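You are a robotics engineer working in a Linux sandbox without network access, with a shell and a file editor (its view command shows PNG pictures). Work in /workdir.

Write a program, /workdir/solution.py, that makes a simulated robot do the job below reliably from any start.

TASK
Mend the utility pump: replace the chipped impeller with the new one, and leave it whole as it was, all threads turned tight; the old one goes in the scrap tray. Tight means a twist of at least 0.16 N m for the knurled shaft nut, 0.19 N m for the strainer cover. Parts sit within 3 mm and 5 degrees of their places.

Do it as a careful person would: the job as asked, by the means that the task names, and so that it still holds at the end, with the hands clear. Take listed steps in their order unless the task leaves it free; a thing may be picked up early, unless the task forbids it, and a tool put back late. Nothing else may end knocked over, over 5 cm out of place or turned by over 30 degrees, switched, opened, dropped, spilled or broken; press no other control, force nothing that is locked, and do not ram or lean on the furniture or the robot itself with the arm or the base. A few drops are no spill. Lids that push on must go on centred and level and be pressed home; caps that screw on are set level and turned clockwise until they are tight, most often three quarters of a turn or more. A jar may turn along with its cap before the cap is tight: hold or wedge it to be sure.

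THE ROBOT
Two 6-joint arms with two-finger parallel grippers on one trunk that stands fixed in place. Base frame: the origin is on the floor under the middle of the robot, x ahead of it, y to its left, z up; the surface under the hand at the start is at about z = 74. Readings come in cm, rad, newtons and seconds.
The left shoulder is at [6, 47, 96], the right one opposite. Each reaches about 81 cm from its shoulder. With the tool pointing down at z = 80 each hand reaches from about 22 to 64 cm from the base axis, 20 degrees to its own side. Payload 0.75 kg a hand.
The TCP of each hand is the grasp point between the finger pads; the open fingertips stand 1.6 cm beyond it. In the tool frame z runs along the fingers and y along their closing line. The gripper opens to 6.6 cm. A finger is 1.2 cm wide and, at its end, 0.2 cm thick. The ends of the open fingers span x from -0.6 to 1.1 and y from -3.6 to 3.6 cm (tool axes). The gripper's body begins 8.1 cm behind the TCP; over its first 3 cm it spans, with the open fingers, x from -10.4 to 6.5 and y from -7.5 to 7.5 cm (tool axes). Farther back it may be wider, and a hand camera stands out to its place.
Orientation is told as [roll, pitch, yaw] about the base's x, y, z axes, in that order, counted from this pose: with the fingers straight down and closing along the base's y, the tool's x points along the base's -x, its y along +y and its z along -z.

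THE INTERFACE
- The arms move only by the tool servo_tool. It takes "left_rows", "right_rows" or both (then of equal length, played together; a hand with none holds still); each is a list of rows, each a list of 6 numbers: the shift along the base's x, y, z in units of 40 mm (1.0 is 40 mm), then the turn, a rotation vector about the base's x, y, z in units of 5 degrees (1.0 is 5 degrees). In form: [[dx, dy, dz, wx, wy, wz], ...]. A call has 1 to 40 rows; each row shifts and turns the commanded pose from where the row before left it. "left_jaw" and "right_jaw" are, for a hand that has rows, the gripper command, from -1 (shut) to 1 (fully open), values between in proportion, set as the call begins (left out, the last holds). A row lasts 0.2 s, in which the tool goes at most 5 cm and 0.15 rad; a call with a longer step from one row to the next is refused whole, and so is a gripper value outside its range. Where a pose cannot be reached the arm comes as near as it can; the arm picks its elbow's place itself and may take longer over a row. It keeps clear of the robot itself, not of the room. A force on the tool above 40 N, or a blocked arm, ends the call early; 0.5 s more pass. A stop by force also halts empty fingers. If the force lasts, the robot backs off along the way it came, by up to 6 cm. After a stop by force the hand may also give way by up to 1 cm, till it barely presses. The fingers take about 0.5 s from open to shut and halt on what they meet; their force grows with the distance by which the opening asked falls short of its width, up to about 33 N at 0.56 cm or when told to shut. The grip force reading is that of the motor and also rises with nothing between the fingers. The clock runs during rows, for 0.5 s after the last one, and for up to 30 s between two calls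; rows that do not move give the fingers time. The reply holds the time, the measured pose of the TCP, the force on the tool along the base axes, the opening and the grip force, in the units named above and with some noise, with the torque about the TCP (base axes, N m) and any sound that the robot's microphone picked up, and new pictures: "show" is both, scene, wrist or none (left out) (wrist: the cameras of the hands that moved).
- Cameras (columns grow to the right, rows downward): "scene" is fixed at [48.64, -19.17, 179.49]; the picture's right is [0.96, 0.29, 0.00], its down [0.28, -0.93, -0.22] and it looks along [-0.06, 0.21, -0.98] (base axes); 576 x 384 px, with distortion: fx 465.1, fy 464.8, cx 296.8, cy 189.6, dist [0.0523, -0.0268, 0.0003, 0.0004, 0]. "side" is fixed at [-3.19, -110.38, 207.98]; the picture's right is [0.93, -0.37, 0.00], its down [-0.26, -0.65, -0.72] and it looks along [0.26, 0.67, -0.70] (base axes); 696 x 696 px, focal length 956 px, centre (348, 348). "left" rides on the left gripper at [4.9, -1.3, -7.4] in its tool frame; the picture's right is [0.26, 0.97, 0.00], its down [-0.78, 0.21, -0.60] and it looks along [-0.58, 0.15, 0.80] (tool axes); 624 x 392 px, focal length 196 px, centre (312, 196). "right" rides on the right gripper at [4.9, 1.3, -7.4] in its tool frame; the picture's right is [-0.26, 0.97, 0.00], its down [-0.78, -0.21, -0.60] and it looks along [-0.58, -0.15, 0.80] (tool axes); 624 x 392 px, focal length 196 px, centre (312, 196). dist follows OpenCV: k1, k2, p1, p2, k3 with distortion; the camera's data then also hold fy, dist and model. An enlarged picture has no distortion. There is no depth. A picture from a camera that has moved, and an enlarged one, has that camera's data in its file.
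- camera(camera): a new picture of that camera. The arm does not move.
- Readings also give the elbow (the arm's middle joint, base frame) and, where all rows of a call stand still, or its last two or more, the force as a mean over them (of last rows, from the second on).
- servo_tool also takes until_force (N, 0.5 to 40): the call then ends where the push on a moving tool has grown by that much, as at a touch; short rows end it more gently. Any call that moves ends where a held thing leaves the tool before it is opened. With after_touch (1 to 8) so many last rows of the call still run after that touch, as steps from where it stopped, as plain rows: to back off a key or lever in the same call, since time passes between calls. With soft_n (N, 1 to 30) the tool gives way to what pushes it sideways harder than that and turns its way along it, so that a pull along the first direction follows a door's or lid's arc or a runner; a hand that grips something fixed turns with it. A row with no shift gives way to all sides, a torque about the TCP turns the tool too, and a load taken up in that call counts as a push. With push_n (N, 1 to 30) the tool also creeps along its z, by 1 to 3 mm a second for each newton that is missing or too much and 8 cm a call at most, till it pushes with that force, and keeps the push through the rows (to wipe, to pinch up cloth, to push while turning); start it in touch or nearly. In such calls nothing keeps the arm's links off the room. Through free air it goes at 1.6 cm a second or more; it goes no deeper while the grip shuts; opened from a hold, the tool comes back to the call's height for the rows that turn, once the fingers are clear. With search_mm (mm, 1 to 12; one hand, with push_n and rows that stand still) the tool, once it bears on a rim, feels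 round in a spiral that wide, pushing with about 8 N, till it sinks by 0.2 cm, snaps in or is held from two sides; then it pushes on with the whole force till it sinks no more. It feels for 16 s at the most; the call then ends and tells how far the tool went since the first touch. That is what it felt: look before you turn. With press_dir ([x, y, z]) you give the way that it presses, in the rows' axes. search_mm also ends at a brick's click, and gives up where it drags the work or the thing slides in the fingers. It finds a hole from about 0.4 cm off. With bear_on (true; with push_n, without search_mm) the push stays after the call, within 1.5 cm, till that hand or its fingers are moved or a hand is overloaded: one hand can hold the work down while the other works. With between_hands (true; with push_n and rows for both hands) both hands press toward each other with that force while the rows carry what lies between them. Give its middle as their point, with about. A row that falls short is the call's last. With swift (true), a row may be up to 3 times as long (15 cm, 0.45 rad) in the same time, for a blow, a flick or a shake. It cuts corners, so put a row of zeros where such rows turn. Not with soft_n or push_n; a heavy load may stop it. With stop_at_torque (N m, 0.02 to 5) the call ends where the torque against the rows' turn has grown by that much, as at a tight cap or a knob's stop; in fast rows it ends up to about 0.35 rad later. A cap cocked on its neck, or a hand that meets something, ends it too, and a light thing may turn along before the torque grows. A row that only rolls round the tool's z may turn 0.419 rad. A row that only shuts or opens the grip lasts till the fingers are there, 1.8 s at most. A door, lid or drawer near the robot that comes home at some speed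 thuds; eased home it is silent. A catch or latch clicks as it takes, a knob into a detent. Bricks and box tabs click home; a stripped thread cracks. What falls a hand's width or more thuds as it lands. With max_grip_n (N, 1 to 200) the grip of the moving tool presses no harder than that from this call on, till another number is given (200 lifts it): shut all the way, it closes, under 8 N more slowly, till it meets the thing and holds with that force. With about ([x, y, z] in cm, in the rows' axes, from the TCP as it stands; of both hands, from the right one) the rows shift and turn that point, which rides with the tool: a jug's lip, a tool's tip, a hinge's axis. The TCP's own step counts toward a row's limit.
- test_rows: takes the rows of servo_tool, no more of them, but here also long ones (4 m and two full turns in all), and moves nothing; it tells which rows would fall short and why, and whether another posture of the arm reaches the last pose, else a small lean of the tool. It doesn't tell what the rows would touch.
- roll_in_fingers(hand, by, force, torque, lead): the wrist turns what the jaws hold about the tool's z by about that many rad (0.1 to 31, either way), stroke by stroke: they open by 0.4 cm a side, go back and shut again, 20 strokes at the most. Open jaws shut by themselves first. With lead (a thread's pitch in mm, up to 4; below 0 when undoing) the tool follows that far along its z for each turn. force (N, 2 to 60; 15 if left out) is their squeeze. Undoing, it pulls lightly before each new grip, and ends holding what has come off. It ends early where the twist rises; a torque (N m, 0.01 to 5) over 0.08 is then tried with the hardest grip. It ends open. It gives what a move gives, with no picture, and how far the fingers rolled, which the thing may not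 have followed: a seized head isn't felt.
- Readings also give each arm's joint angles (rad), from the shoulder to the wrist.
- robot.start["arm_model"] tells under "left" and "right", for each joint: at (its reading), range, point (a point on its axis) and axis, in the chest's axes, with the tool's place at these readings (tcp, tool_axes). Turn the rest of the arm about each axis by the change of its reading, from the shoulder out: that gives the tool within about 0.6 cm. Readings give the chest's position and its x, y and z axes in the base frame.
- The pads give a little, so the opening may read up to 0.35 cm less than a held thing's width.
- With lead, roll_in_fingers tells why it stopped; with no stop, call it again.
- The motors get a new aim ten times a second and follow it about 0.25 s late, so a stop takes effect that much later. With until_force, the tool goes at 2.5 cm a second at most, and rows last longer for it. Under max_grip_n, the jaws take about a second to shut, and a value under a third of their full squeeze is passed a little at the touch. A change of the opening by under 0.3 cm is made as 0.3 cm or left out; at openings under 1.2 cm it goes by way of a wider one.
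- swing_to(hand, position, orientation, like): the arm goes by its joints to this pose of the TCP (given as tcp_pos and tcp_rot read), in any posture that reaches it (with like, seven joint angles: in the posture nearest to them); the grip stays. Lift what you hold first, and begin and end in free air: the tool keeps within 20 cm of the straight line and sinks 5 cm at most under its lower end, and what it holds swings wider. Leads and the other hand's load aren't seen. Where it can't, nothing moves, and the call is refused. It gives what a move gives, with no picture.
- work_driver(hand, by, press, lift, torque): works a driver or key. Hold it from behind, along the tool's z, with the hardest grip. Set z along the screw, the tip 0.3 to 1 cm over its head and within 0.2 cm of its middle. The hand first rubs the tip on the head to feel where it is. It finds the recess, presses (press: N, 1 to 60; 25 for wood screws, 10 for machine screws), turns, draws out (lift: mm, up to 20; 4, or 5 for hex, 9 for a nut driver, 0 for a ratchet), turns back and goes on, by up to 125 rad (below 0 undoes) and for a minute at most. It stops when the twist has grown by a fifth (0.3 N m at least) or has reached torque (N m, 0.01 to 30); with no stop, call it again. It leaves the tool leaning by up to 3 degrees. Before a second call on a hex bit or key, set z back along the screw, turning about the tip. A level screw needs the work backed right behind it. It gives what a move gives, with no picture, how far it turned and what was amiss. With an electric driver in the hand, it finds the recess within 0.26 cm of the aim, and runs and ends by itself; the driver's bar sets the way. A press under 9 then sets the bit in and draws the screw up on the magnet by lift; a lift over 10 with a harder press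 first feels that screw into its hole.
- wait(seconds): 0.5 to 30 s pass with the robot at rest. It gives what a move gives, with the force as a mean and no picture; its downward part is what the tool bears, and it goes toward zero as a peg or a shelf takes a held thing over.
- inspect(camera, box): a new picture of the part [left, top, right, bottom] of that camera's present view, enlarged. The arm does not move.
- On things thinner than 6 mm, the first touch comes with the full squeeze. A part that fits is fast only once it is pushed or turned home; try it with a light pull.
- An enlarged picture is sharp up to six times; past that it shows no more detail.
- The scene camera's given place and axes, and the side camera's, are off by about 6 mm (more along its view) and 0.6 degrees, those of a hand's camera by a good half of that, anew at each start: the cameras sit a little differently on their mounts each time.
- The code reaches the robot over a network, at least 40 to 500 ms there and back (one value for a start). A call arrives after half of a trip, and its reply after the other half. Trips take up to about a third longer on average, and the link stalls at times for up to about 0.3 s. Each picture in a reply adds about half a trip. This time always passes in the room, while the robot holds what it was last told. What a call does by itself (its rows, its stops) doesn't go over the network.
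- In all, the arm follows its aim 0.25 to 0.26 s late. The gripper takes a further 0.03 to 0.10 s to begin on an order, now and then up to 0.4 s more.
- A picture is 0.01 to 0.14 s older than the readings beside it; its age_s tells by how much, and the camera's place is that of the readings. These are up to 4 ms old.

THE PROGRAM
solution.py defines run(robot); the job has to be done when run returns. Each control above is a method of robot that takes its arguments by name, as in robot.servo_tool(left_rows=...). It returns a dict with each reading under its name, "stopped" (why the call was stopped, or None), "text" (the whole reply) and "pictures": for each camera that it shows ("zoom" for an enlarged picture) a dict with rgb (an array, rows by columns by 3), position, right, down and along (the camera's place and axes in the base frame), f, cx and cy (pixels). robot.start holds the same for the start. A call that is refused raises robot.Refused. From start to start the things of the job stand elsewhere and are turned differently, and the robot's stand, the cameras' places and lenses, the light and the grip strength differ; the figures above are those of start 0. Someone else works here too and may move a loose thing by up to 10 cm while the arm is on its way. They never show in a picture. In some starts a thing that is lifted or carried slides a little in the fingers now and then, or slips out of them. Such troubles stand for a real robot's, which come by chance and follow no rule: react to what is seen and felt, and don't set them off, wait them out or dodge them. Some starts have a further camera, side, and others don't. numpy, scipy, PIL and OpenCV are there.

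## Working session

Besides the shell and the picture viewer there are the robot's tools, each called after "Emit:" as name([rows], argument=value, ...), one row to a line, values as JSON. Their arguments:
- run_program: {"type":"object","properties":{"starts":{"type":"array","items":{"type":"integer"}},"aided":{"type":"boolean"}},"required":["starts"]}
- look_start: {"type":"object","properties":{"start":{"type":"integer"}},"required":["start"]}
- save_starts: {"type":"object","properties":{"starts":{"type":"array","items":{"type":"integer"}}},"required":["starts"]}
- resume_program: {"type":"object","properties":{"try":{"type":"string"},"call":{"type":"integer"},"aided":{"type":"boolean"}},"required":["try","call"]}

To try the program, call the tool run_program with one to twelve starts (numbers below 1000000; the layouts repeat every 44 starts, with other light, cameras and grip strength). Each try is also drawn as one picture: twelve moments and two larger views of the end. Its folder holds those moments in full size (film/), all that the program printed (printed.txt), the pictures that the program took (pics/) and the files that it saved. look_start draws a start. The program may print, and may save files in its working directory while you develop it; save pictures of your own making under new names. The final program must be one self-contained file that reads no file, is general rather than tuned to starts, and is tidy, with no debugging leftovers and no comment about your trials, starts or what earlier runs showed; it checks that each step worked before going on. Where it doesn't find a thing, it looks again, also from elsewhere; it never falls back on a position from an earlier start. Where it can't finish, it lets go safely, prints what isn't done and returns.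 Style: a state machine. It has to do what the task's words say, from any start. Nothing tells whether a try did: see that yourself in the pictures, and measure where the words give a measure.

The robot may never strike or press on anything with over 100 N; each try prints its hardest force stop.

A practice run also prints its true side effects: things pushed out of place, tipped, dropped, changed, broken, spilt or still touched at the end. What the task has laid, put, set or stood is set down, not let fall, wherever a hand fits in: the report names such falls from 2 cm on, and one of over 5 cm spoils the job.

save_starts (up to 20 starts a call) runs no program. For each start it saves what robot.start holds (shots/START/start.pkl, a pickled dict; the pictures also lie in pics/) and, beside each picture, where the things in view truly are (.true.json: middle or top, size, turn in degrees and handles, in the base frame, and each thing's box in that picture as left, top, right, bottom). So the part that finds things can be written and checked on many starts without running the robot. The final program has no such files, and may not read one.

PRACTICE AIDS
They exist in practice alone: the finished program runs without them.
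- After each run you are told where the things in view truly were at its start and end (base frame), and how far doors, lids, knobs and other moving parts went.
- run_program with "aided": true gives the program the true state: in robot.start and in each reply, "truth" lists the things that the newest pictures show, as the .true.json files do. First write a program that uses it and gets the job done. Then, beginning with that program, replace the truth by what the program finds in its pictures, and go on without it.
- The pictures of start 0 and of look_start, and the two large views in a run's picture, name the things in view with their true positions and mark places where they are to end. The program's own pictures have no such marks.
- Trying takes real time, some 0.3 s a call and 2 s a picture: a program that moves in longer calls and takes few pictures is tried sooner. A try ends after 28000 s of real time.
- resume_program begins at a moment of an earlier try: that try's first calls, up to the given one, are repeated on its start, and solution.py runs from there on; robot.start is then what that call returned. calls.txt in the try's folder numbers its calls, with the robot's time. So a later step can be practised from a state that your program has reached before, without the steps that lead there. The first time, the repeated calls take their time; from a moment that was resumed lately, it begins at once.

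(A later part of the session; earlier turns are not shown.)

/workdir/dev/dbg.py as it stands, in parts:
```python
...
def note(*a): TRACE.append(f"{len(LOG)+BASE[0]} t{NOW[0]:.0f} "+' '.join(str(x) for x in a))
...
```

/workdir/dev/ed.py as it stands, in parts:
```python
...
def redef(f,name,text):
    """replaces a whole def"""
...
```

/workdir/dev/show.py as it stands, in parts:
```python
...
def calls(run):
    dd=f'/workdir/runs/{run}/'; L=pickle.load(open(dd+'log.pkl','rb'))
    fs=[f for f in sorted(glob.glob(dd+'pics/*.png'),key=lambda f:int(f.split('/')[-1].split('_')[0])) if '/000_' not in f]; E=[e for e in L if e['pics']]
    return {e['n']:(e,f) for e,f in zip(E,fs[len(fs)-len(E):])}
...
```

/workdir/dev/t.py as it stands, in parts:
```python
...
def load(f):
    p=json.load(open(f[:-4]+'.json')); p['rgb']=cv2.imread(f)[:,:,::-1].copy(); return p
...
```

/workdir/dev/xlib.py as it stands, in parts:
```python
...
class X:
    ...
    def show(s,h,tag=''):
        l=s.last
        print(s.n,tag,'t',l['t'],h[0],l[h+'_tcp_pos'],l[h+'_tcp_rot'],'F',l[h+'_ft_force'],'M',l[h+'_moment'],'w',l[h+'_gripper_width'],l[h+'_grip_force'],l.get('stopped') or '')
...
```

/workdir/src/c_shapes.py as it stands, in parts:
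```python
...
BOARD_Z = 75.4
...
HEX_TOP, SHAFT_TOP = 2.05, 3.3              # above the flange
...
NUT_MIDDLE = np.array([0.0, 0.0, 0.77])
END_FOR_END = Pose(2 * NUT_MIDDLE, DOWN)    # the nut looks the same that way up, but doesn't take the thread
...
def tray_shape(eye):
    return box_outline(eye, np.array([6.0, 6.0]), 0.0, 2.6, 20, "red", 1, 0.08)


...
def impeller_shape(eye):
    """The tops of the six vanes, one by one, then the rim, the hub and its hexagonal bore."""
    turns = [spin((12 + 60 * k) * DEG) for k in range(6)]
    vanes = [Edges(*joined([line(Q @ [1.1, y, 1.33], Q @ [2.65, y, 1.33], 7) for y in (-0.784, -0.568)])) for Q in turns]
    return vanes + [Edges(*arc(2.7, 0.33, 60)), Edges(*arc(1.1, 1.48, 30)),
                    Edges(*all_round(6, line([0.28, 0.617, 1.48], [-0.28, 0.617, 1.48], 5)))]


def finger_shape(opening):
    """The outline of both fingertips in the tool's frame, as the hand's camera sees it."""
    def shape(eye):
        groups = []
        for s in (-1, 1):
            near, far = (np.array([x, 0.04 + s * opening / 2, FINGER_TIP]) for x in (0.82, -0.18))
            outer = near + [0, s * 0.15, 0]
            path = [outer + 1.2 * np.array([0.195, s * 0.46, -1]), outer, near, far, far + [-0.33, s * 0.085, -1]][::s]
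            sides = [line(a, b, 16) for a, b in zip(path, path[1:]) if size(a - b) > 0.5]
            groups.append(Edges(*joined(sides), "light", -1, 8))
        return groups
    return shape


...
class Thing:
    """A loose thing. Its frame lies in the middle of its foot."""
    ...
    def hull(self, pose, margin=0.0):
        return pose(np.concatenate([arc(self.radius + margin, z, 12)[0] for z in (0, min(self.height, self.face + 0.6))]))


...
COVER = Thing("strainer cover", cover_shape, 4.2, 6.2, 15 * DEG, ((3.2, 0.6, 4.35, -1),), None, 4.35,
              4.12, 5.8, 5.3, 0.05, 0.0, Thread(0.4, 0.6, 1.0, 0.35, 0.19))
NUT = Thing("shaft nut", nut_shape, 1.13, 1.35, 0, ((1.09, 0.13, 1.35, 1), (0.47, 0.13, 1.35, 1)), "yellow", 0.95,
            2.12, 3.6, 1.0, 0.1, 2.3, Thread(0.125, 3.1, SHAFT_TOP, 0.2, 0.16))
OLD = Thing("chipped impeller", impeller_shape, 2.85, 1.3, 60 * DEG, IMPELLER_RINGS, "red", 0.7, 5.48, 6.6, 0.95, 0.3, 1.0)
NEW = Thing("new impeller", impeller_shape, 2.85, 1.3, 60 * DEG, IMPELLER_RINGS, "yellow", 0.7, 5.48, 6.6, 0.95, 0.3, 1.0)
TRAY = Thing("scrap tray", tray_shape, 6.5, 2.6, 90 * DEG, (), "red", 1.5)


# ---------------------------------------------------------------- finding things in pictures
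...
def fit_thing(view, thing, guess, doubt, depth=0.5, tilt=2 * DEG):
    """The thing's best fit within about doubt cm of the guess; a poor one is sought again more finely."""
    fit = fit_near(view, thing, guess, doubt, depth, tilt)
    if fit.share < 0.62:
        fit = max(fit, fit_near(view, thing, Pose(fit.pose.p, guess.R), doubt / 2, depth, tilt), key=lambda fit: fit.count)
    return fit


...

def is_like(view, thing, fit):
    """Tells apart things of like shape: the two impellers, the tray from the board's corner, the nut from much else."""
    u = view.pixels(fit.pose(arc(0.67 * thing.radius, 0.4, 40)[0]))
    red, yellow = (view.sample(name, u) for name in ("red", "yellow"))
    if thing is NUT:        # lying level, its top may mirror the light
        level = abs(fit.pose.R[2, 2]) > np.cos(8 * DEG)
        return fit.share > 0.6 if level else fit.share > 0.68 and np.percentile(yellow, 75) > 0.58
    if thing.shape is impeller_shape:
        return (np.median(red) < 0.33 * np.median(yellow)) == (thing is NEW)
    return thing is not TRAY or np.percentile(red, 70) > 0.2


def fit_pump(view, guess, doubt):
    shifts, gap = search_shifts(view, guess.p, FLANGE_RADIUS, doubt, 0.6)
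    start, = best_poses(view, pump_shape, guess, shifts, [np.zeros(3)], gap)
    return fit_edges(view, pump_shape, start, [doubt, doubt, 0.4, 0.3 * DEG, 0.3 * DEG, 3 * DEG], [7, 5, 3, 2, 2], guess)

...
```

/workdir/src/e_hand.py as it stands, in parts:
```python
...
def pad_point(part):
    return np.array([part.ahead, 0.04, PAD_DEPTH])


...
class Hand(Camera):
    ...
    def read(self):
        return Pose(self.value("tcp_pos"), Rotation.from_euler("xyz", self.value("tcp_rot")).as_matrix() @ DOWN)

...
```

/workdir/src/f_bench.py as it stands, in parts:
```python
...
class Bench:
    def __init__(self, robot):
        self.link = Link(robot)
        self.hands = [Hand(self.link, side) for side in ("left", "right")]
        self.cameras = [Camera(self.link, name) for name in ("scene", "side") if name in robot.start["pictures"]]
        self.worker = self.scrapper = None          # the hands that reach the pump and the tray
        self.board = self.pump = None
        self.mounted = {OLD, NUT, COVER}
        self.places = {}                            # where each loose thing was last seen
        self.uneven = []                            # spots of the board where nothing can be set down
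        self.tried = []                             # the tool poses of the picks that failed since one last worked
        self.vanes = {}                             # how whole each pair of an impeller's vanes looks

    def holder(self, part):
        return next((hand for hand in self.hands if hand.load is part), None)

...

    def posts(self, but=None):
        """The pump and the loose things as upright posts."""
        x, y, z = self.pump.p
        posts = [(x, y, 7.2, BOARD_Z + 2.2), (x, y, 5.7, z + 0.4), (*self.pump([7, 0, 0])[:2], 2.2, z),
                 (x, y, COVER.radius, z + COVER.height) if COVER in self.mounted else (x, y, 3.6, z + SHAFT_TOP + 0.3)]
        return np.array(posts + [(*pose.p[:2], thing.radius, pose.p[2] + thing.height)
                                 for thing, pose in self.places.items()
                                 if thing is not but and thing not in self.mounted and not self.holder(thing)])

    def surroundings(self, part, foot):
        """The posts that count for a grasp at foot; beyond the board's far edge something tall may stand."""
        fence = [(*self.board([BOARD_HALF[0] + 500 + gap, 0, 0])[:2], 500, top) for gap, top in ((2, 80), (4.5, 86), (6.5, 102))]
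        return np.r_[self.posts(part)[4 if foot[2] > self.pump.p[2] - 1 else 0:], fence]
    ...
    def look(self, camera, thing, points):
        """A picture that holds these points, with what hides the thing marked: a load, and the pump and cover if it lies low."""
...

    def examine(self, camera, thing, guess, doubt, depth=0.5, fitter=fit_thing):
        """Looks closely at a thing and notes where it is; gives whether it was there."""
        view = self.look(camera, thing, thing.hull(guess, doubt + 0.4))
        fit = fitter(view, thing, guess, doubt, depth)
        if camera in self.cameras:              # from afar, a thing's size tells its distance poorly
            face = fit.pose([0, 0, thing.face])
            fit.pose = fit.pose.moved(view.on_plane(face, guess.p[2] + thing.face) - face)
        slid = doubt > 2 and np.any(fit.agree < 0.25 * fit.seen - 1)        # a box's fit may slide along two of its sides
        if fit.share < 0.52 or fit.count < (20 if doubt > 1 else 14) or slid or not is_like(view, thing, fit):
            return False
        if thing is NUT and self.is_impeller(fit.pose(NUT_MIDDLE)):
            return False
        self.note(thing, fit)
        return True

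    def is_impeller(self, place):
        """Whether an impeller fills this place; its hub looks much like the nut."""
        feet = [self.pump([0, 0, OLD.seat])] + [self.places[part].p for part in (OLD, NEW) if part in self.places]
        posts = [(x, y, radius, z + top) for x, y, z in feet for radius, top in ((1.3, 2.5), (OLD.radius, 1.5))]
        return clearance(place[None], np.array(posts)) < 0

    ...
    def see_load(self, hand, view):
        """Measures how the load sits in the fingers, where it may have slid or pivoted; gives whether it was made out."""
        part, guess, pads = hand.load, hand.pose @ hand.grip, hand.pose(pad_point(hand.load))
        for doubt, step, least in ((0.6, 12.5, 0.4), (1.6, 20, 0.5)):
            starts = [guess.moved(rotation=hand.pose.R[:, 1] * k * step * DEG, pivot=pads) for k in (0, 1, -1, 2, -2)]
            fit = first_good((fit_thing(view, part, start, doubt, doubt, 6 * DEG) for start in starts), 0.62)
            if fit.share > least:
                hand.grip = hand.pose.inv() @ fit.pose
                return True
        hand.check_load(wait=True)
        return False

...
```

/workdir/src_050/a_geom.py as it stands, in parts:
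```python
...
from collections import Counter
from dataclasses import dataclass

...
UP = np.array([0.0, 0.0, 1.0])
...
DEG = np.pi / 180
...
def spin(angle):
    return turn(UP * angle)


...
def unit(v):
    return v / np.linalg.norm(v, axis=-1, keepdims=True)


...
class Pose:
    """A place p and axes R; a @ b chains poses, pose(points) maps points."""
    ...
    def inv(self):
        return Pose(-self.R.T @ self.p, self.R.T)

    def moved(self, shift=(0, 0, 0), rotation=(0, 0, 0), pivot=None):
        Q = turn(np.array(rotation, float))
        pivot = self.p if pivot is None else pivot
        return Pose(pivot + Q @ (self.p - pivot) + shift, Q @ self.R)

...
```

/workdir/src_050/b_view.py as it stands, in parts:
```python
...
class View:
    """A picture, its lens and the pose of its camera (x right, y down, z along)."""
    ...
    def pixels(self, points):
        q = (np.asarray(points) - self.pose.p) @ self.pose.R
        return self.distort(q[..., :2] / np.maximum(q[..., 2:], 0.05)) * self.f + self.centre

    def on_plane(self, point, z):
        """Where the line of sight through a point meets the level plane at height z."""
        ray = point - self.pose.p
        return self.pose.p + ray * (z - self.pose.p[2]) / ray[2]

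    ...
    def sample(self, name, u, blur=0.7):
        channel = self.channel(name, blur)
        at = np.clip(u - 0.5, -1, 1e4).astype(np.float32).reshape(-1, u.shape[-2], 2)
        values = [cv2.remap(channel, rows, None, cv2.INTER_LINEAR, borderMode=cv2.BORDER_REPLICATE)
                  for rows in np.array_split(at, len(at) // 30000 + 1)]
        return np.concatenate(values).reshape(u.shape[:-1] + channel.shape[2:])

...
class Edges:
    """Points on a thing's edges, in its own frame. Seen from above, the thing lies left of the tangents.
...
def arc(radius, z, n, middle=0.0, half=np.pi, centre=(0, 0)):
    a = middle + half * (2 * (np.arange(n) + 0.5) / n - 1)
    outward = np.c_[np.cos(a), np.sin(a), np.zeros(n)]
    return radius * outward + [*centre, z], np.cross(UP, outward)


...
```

```bash
cd /workdir && cp -r src src_053 && cat > /tmp/e1.py <<'EOF'
import sys; sys.path.insert(0,'dev'); from ed import *
sub('src/a_geom.py','from dataclasses import dataclass','from dataclasses import dataclass, replace')
sub('s','''def finger_shape(opening):''','''def back_shape(eye):
    """An overturned impeller, in a frame that still stands upright: its rim and its bore."""
    return [Edges(*arc(2.7, 1.48, 60)), impeller_shape(eye)[-1]]


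def finger_shape(opening):''')
sub('s','''TRAY = Thing("scrap tray", tray_shape, 6.5, 2.6, 90 * DEG, (), "red", 1.5)
''','''TRAY = Thing("scrap tray", tray_shape, 6.5, 2.6, 90 * DEG, (), "red", 1.5)
BACKS = {impeller: replace(impeller, shape=back_shape) for impeller in (OLD, NEW)}
''')
redef('s','is_like','''def is_like(view, thing, fit):
    """Tells apart things of like shape: the impellers and their sides, the tray from the board's corner, the nut from much else."""
    u = view.pixels(fit.pose(arc(0.67 * thing.radius, 0.4, 40)[0]))
    red, yellow = (view.sample(name, u) for name in ("red", "yellow"))
    if thing is NUT:        # lying level, its top may mirror the light
        level = abs(fit.pose.R[2, 2]) > np.cos(8 * DEG)
        return fit.share > 0.6 if level else fit.share > 0.68 and np.percentile(yellow, 75) > 0.58
    if thing is TRAY:
        return np.percentile(red, 70) > 0.2
    if thing is COVER:
        return True
    telling = [1] if thing.shape is back_shape else [0, 1, 2, 3, 4, 5, 7]       # the bore, or the vanes and the hub
    plain = fit.agree[telling].sum() > (0.6 if thing.shape is back_shape else 0.38) * fit.seen[telling].sum()
    faces_us = unit(fit.pose.inv()(view.pose.p))[2] > 0.3
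    return plain and faces_us and (np.median(red) < 0.33 * np.median(yellow)) == (thing.name == NEW.name)
''')
redef('b','examine','''    def examine(self, camera, thing, guess, doubt, depth=0.5, fitter=fit_thing):
        """Looks closely at a thing and notes where it is; gives whether it was there."""
        view = self.look(camera, thing, thing.hull(guess, doubt + 0.4))
        for side in (thing, BACKS[thing]) if thing in BACKS else (thing,):
            fit = fitter(view, side, guess, doubt, depth)
            if camera in self.cameras:          # from afar, a thing's size tells its distance poorly
                face = fit.pose([0, 0, thing.face])
                fit.pose = fit.pose.moved(view.on_plane(face, guess.p[2] + thing.face) - face)
            slid = doubt > 2 and np.any(fit.agree < 0.25 * fit.seen - 1)    # a box's fit may slide along two of its sides
            hub = thing is NUT and self.is_impeller(fit.pose(NUT_MIDDLE))
            if fit.share >= 0.52 and fit.count >= (20 if doubt > 1 else 14) and not (slid or hub) and is_like(view, side, fit):
                self.note(thing, fit, side is not thing)
                return True
        return False
''')
redef('b','note','''    def note(self, thing, fit, overturned=False):
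        pose = fit.pose if fit.pose.tilt > 5 * DEG else Pose(fit.pose.p, spin(fit.pose.yaw))
        if thing is NUT and pose.R[:, 2] @ self.places.get(NUT, pose).R[:, 2] < -0.5:
            pose = pose @ END_FOR_END
        self.places[thing], self.overturned[thing] = pose, overturned
        if thing in BACKS:
            self.vanes[thing] = np.ones(3) if overturned else (fit.agree[:6] / np.maximum(fit.seen[:6], 1)).reshape(2, 3).min(0)
''')
sub('b','''        self.vanes = {} ''','''        self.overturned = {}                        # whether an impeller was last seen back up
        self.vanes = {} ''')
sub('b','''        part, guess, pads = hand.load, hand.pose @ hand.grip, hand.pose(pad_point(hand.load))
''','''        part, guess, pads = hand.load, hand.pose @ hand.grip, hand.pose(pad_point(hand.load))
        side = BACKS[part] if self.overturned.get(part) else part
''')
sub('b','(fit_thing(view, part, start, doubt, doubt, 6 * DEG)','(fit_thing(view, side, start, doubt, doubt, 6 * DEG)')
redef('b','posts','''    def posts(self, but=None):
        """The pump, the tray's walls and the loose parts as upright posts."""
        x, y, z = self.pump.p
        posts = [(x, y, 7.2, BOARD_Z + 2.2), (x, y, 5.7, z + 0.4), (*self.pump([7, 0, 0])[:2], 2.2, z),
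                 (x, y, COVER.radius, z + COVER.height) if COVER in self.mounted else (x, y, 3.6, z + SHAFT_TOP + 0.3)]
        for thing, pose in self.places.items():
            if thing is TRAY:
                posts += [(x, y, 0.35, z) for wall in tray_shape(UP) for x, y, z in pose(wall.points)]
            elif thing is not but and thing not in self.mounted and not self.holder(thing):
                posts.append((*pose.p[:2], thing.radius, pose.p[2] + thing.height))
        return np.array(posts)
''')
EOF
python3 /tmp/e1.py; grep -n "impeller_shape" src/*.py; cat > /tmp/t7.py <<'EOF'
import sys; sys.argv=['x','053_start232']; __name__='x'; exec(open('/workdir/dev/show.py').read())
def test(run,ns=None):
    C=calls(run)
    for n,(e,f) in C.items():
        for x in e.get('fits',[])[:1]:
            if 'impeller' not in x[0] or e.get('load') or (ns and n not in ns): continue
            th=OLD if 'chip' in x[0] else NEW; v=View(load(f),Pose(*e['vpose'])); g=Pose(x[4],x[5])
            a=fit_thing(v,th,g,1.2,1.5); b=fit_thing(v,BACKS[th],g,1.2,1.5)
            fa,fb=a.share>0.52 and is_like(v,th,a),b.share>0.52 and is_like(v,BACKS[th],b)
            if fb or ns: print(run,n,e['side'],x[0][:4],'front',round(a.share,2),fa,'back',b.pose.p.round(1),b.agree,b.seen,fb)
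test('053_start232',range(276,345))
EOF
python3 /tmp/t7.py
```

```text
src/c_shapes.py:66:def impeller_shape(eye):
src/c_shapes.py:76:    return [Edges(*arc(2.7, 1.48, 60)), impeller_shape(eye)[-1]]
src/c_shapes.py:145:OLD = Thing("chipped impeller", impeller_shape, 2.85, 1.3, 60 * DEG, IMPELLER_RINGS, "red", 0.7, 5.48, 6.6, 0.95, 0.3, 1.0)
src/c_shapes.py:146:NEW = Thing("new impeller", impeller_shape, 2.85, 1.3, 60 * DEG, IMPELLER_RINGS, "yellow", 0.7, 5.48, 6.6, 0.95, 0.3, 1.0)
src/f_bench.py:246:        if part.shape is impeller_shape:
src/f_bench.py:334:        period = part.period if part.shape is impeller_shape else 1e-9
053_start232 278 right chip front 0.32 False back [ 57.5 -34.6  73.4] [15 13] [36 30] False
053_start232 280 right chip front 0.34 False back [ 65.5 -39.5  74.1] [23 15] [60 30] False
053_start232 281 right chip front 0.38 False back [ 66.4 -40.   72.6] [26 13] [60 30] False
053_start232 282 right chip front 0.33 False back [ 59.2 -36.8  75.5] [11 13] [60 30] False
053_start232 283 right chip front 0.31 False back [ 68.2 -37.7  71.7] [18 15] [60 30] False
053_start232 288 right chip front 0.31 False back [ 54.1 -34.5  74. ] [56 12] [60 30] False
053_start232 289 right chip front 0.33 False back [ 65.4 -39.4  75.1] [19 14] [60 30] False
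053_start232 290 right chip front 0.3 False back [ 70.7 -31.8  74.1] [27 14] [60 30] False
053_start232 291 right chip front 0.26 False back [ 54.1 -34.5  74.1] [56 10] [60 30] False
053_start232 293 right chip front 0.28 False back [ 54.2 -34.4  74. ] [45 30] [60 30] True
053_start232 294 right chip front 0.32 False back [ 70.6 -31.8  74.3] [33 14] [60 30] False
053_start232 298 right chip front 0.18 False back [ 69.2 -19.7  76.1] [11  8] [60 30] False
053_start232 299 right chip front 0.32 False back [ 70.8 -35.2  70.9] [12 16] [36 30] False
053_start232 301 right chip front 0.37 False back [ 70.6 -35.   71.2] [13 16] [35 30] False
053_start232 302 right chip front 0.18 False back [ 70.8 -18.3  73.9] [15  3] [60 30] False
053_start232 303 right chip front 0.29 False back [ 69.7 -34.6  72.1] [15  7] [32 20] False
053_start232 307 right chip front 0.3 False back [ 66.2 -30.6  75.8] [13 14] [47 30] False
053_start232 308 right chip front 0.29 False back [ 70.7 -32.3  71.6] [ 8 15] [36 30] False
053_start232 309 right chip front 0.29 False back [ 63.3 -28.6  72.4] [18 11] [42 30] False
053_start232 311 right chip front 0.33 False back [ 66.3 -30.5  75.6] [13 17] [48 30] False
053_start232 312 right chip front 0.37 False back [ 70.7 -31.8  71. ] [12 14] [39 30] False
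053_start232 313 right chip front 0.33 False back [ 61.7 -27.7  71.5] [13 14] [37 30] False
053_start232 316 scene chip front 0.22 False back [ 58.5 -36.6  73.7] [12  9] [60 30] False
053_start232 317 scene chip front 0.22 False back [ 66.2 -40.1  74.3] [15  8] [60 30] False
053_start232 318 scene chip front 0.14 False back [ 62.  -31.   73.8] [14  0] [60 30] False
053_start232 320 scene chip front 0.46 False back [ 54.2 -35.4  73. ] [57 30] [60 30] True
053_start232 321 scene chip front 0.3 False back [66.1 -8.6 73.4] [23 10] [60 30] False
053_start232 322 scene chip front 0.33 False back [62.6 -9.2 74. ] [18 19] [60 30] False
053_start232 323 scene chip front 0.45 False back [ 54.2 -35.4  73. ] [58 30] [60 30] True
053_start232 324 scene chip front 0.2 False back [ 66.3 -40.4  73.8] [15  9] [60 30] False
053_start232 325 scene chip front 0.25 False back [ 57.7 -36.9  73.6] [16 14] [60 30] False
053_start232 327 scene chip front 0.92 False back [ 31.6 -12.4  74.1] [52 19] [60 30] False
053_start232 328 scene chip front 0.44 False back [ 54.2 -35.4  73. ] [57 30] [60 30] True
053_start232 329 scene chip front 0.22 False back [86.2 17.7 73.8] [15  9] [60 30] False
053_start232 330 scene chip front 0.33 False back [75.9  7.7 73.9] [22 13] [60 30] False
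053_start232 331 scene chip front 0.27 False back [ 54.1 -35.3  73.5] [53 30] [60 30] True
053_start232 332 scene chip front 0.21 False back [ 58.4 -36.6  73.8] [14  7] [60 30] False
053_start232 334 side chip front 0.18 False back [ 68.2 -32.6  74.2] [9 7] [60 30] False
053_start232 335 side chip front 0.15 False back [ 60.1 -35.1  70.4] [15  0] [60 30] False
053_start232 337 side chip front 0.32 False back [ 54.  -34.9  73.1] [51 17] [60 30] False
053_start232 338 side chip front 0.26 False back [64.  -7.6 72.7] [21  9] [60 30] False
053_start232 339 side chip front 0.31 False back [65.7 -3.6 73.8] [19 12] [60 30] False
053_start232 340 side chip front 0.15 False back [ 51.5 -35.7  73.3] [ 7 10] [60 30] False
053_start232 341 side chip front 0.21 False back [ 68.5 -32.3  73.5] [12  7] [60 30] False
053_start232 342 side chip front 0.22 False back [ 59.3 -37.1  70.8] [12  7] [60 30] False
053_start232 344 side chip front 0.32 False back [ 54.1 -34.9  73.1] [51 16] [60 30] False
```

```bash
cd /workdir && wc -l src/*.py && cat src/a_geom.py src/b_view.py
```

```text
   76 src/a_geom.py
  217 src/b_view.py
  315 src/c_shapes.py
  388 src/e_hand.py
  369 src/f_bench.py
  429 src/g_job.py
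 1794 total
import itertools
import re
from collections import Counter
from dataclasses import dataclass, replace

import cv2
import numpy as np
from scipy.spatial.transform import Rotation

UP = np.array([0.0, 0.0, 1.0])
DOWN = np.diag([-1.0, 1.0, -1.0])           # tool axes with the fingers straight down
DEG = np.pi / 180


# ---------------------------------------------------------------- geometry

def turn(vector):
    return Rotation.from_rotvec(vector).as_matrix()


def spin(angle):
    return turn(UP * angle)


def rotvec(R):
    return Rotation.from_matrix(R).as_rotvec()


def unit(v):
    return v / np.linalg.norm(v, axis=-1, keepdims=True)


def size(v):
    return float(np.linalg.norm(v))


def wrap(angle, period=2 * np.pi):
    return (angle + period / 2) % period - period / 2


def swing(a, b):
    """The rotation vector that takes direction a to direction b by the shortest way."""
    axis = np.cross(a, b)
    return axis / max(size(axis), 1e-12) * np.arctan2(size(axis), a @ b)


class Pose:
    """A place p and axes R; a @ b chains poses, pose(points) maps points."""

    def __init__(self, p=(0, 0, 0), R=np.eye(3)):
        self.p, self.R = np.array(p, float), np.array(R, float)

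    def __matmul__(self, other):
        return Pose(self(other.p), self.R @ other.R)

    def __call__(self, points):
        return np.asarray(points, float) @ self.R.T + self.p

    def inv(self):
        return Pose(-self.R.T @ self.p, self.R.T)

    def moved(self, shift=(0, 0, 0), rotation=(0, 0, 0), pivot=None):
        Q = turn(np.array(rotation, float))
        pivot = self.p if pivot is None else pivot
        return Pose(pivot + Q @ (self.p - pivot) + shift, Q @ self.R)

    def raised(self, dz):
        return self.moved(UP * dz)

    @property
    def yaw(self):
        return float(np.arctan2(self.R[1, 0] - self.R[0, 1], self.R[0, 0] + self.R[1, 1]))

    @property
    def tilt(self):
        return float(np.arccos(np.clip(self.R[2, 2], -1, 1)))


# ---------------------------------------------------------------- pictures and edge fitting

def level_grid(centre, half, step):
    s = np.arange(-half, half + step / 2, step)
    return np.stack(np.broadcast_arrays(s[:, None], s[None, :], 0.0), -1) + centre


class View:
    """A picture, its lens and the pose of its camera (x right, y down, z along)."""

    def __init__(self, picture, pose=None):
        self.rgb = np.asarray(picture["rgb"], np.float32)
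        self.height, self.width = self.rgb.shape[:2]
        self.f = np.array([picture["f"], picture.get("fy", picture["f"])])
        self.centre = np.array([picture["cx"], picture["cy"]])
        self.dist = picture.get("dist")
        axes = np.array([picture["right"], picture["down"], picture["along"]]).T
        self.pose = pose or Pose(picture["position"], turn(rotvec(axes)))
        self.clear = np.zeros((self.height, self.width), np.uint8)
        self.clear[3:-3, 3:-3] = 1
        self.cache = {}

    def distort(self, xy):
        if self.dist is None:
            return xy
        k1, k2, p1, p2, k3 = self.dist
        x, y = xy[..., 0], xy[..., 1]
        r2 = np.minimum(x * x + y * y, 2.0)
        k = 1 + r2 * (k1 + r2 * (k2 + r2 * k3))
        return np.stack([x * k + 2 * p1 * x * y + p2 * (r2 + 2 * x * x),
                         y * k + 2 * p2 * x * y + p1 * (r2 + 2 * y * y)], -1)

    def pixels(self, points):
        q = (np.asarray(points) - self.pose.p) @ self.pose.R
        return self.distort(q[..., :2] / np.maximum(q[..., 2:], 0.05)) * self.f + self.centre

    def on_plane(self, point, z):
        """Where the line of sight through a point meets the level plane at height z."""
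        ray = point - self.pose.p
        return self.pose.p + ray * (z - self.pose.p[2]) / ray[2]

    def hide(self, points):
        """Marks what lies behind the hull of these points as out of sight."""
        hull = cv2.convexHull(np.clip(self.pixels(points), -2e4, 2e4).astype(np.int32))
        cv2.fillConvexPoly(self.clear, hull, 0)

    def shows(self, u):
        column, row = np.moveaxis(np.clip(u, 0, [self.width - 1, self.height - 1]).astype(int), -1, 0)
        return self.clear[row, column] > 0

    def scale(self, point):
        """Pixels to a cm at this point."""
        return self.f[0] / max((point - self.pose.p) @ self.pose.R[:, 2], 1.0)

    def channel(self, name, blur=0.7):
        if (name, blur) not in self.cache:
            rgb = cv2.GaussianBlur(self.rgb, (0, 0), blur)
            r, g, b = np.moveaxis(rgb, 2, 0)
            total = r + g + b
            self.cache[name, blur] = {
                "light": lambda: total / 3,
                "shade": lambda: np.log(total / 3 + 20),
                "colour": lambda: np.log(rgb + 25),
                "warm": lambda: (r - b) / (total + 90),
                "yellow": lambda: ((r + g) / 2 - b) / ((r + g) / 2 + 20),
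                "red": lambda: (r - np.maximum(g, b)) / (r + 30),
            }[name]()
        return self.cache[name, blur]

    def sample(self, name, u, blur=0.7):
        channel = self.channel(name, blur)
        at = np.clip(u - 0.5, -1, 1e4).astype(np.float32).reshape(-1, u.shape[-2], 2)
        values = [cv2.remap(channel, rows, None, cv2.INTER_LINEAR, borderMode=cv2.BORDER_REPLICATE)
                  for rows in np.array_split(at, len(at) // 30000 + 1)]
        return np.concatenate(values).reshape(u.shape[:-1] + channel.shape[2:])

    def top_down(self, name, centre, half, step):
        """The channel on a level square round centre: its values, and which of them are in view."""
        u = self.pixels(level_grid(centre, half, step))
        blur = max(0.5, round(0.4 * step * self.scale(centre), 1))
        return self.sample(name, u, blur), self.shows(u)


class Edges:
    """Points on a thing's edges, in its own frame. Seen from above, the thing lies left of the tangents.

    sign is +1 where the channel is higher on the thing than beside it, -1 where lower, 0 for any change of colour.
    least is the smallest step in the channel that counts; lit leaves out edges that border on something dark.
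    """

    def __init__(self, points, tangents, channel="colour", sign=0, least=0.05, lit=False):
        self.points, self.tangents = points, tangents
        self.channel, self.sign, self.least, self.lit = channel, sign, least, lit

    def contrast(self, step):
        return step * self.sign if self.sign else np.linalg.norm(step, axis=-1)


def line(a, b, n):
    a, b = np.array(a, float), np.array(b, float)
    return a + (b - a) * ((np.arange(n) + 0.5) / n)[:, None], np.tile(unit(b - a), (n, 1))


def arc(radius, z, n, middle=0.0, half=np.pi, centre=(0, 0)):
    a = middle + half * (2 * (np.arange(n) + 0.5) / n - 1)
    outward = np.c_[np.cos(a), np.sin(a), np.zeros(n)]
    return radius * outward + [*centre, z], np.cross(UP, outward)


def joined(parts):
    return tuple(np.concatenate(column) for column in zip(*parts))


def all_round(n, *parts):
    """Edges repeated n times round the z axis."""
    points, tangents = joined(parts)
    return joined([(points @ Q.T, tangents @ Q.T) for Q in turn(np.outer(np.arange(n) * 2 * np.pi / n, UP))])


def project_edges(view, points, tangents):
    """Edge points in the picture, with the picture's outward normals."""
    u = view.pixels(points)
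    t = view.pixels(points + 0.01 * tangents) - u
    return u, np.stack([-t[..., 1], t[..., 0]], -1) / (np.linalg.norm(t, axis=-1, keepdims=True) + 1e-9)


def well_lit(view, *places):
    dark = 0.27 * np.percentile(view.channel("light")[::4, ::4], 85)
    return np.min([view.sample("light", u) for u in places], axis=0) > dark


def match_edges(view, edges, pose, reach, grain=1.0):
    """Searches across each edge point for the step in the picture: which were found, where, and the normals."""
    u, n = project_edges(view, pose(edges.points), edges.tangents @ pose.R.T)
    s = grain * np.arange(-reach - 1.5, reach + 1.51, 0.5)
    side = grain * np.c_[-n[:, 1], n[:, 0]]
    profile = sum(view.sample(edges.channel, u[:, None] + s[:, None] * n[:, None] + o * side[:, None], 0.7 * grain)
                  for o in (-1, 0, 1)) / 3
    step, s = edges.contrast(profile[:, :-4] - profile[:, 4:]), s[2:-2]
    k = (step * (1 - 0.4 * (s / s[-1]) ** 2)).argmax(1)
    rows = np.arange(len(u))
    for _ in range(2):
        k = np.clip(k, 1, len(s) - 2)
        k = k - 1 + np.stack([step[rows, k + i] for i in (-1, 0, 1)]).argmax(0)
    found = (k > 0) & (k < len(s) - 1)
    k = np.clip(k, 1, len(s) - 2)
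    a, b, c = (step[rows, k + i] for i in (-1, 0, 1))
    at = u + n * (s[k] + grain * np.clip(0.25 * (a - c) / (a - 2 * b + c - 1e-9), -0.5, 0.5))[:, None]
    found &= (b > edges.least) & view.shows(at)
    if edges.lit:
        found &= well_lit(view, at + 3 * n, at - 3 * n)
    return found, at, n


def best_poses(view, shape, guess, shifts, turns, gap, pivot=None, keep=1):
    """Of all these shifts and turns of a guess, those that best lay the thing's edges on steps gap pixels wide."""
    turned = [guess.moved(rotation=w, pivot=pivot) for w in turns]
    shifts = np.array(shifts, float)[:, None, None]
    score = 0.0
    for edges in shape(guess.inv()(view.pose.p)):
        points = shifts + np.array([T(edges.points) for T in turned])
        u, n = project_edges(view, points, np.array([edges.tangents @ T.R.T for T in turned]))
        inner, outer = u - gap * n, u + gap * n
        step = edges.contrast(view.sample(edges.channel, inner, gap / 2) - view.sample(edges.channel, outer, gap / 2))
        usable = view.shows(u) & (well_lit(view, inner, outer) if edges.lit else True)
        score = score + (np.tanh(step / (4 * edges.least)) * usable).sum(-1)
    best = np.unravel_index(np.argsort(-score, axis=None)[:keep], score.shape)
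    return [turned[j].moved(shifts[i, 0, 0]) for i, j in zip(*best)]


def lattice(half, step, *axes):
    """All sums of multiples of step along the axes, up to half each way."""
    s = step * np.arange(-round(half / step), round(half / step) + 1)
    return np.array(list(itertools.product(s, repeat=len(axes)))) @ np.array(axes, float)


class Fit:
    """A fitted pose, how many of each group's edge points agree with it or are in sight, and its standard errors."""

    def __init__(self, pose, agree, seen, errors):
        self.pose, self.agree, self.seen, self.errors = pose, np.array(agree), np.array(seen), errors
        self.count = int(self.agree.sum())
        self.share = self.count / max(self.seen.sum(), 1)


def fit_edges(view, shape, pose, sigma, reaches, prior=None, pivot=None, noise=0.5, grain=1.0):
    """Moves a rigid thing until its edges lie on those in the picture.

    shape(eye) gives the edges as seen from that point of the thing's frame. sigma holds how far the
    pose may differ from the prior in x, y, z (cm) and about x, y, z (rad), turning about pivot.
    reaches and noise count in units of grain pixels.
    """
    prior = prior or pose
    pivot = prior.p if pivot is None else pivot
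    anchor = prior.inv()(pivot)
    stiffness = np.diag(1 / np.square(sigma))
    for reach in reaches:
        groups = shape(pose.inv()(view.pose.p))
        matches = [match_edges(view, edges, pose, reach, grain) for edges in groups]
        points, at, n = joined([(e.points[f], a[f], m[f]) for e, (f, a, m) in zip(groups, matches)])
        width = grain * max(noise, reach / 4)
        for _ in range(5):
            P, centre = pose(points), pose(anchor)
            u = view.pixels(P)
            miss = ((at - u) * n).sum(1)
            slope = np.stack([((view.pixels(P + 0.01 * e) - u) * n).sum(1) / 0.01 for e in np.eye(3)], 1)
            A = np.c_[slope, np.cross(P - centre, slope)]
            weight = 1 / (1 + (miss / width) ** 2) ** 2 / (2 * width) ** 2
            off = np.r_[centre - pivot, rotvec(pose.R @ prior.R.T)]
            normal = A.T @ (A * weight[:, None]) + stiffness
            d = np.linalg.solve(normal, A.T @ (weight * miss) - stiffness @ off)
            pose = pose.moved(d[:3], d[3:], centre)
    places = [view.pixels(pose(edges.points)) for edges in groups]
    agree = [np.sum(f & (np.abs(((a - u) * m).sum(1)) < 2 * noise * grain)) for u, (f, a, m) in zip(places, matches)]
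    return Fit(pose, agree, [view.shows(u).sum() for u in places], np.sqrt(np.diag(np.linalg.inv(normal))))
```

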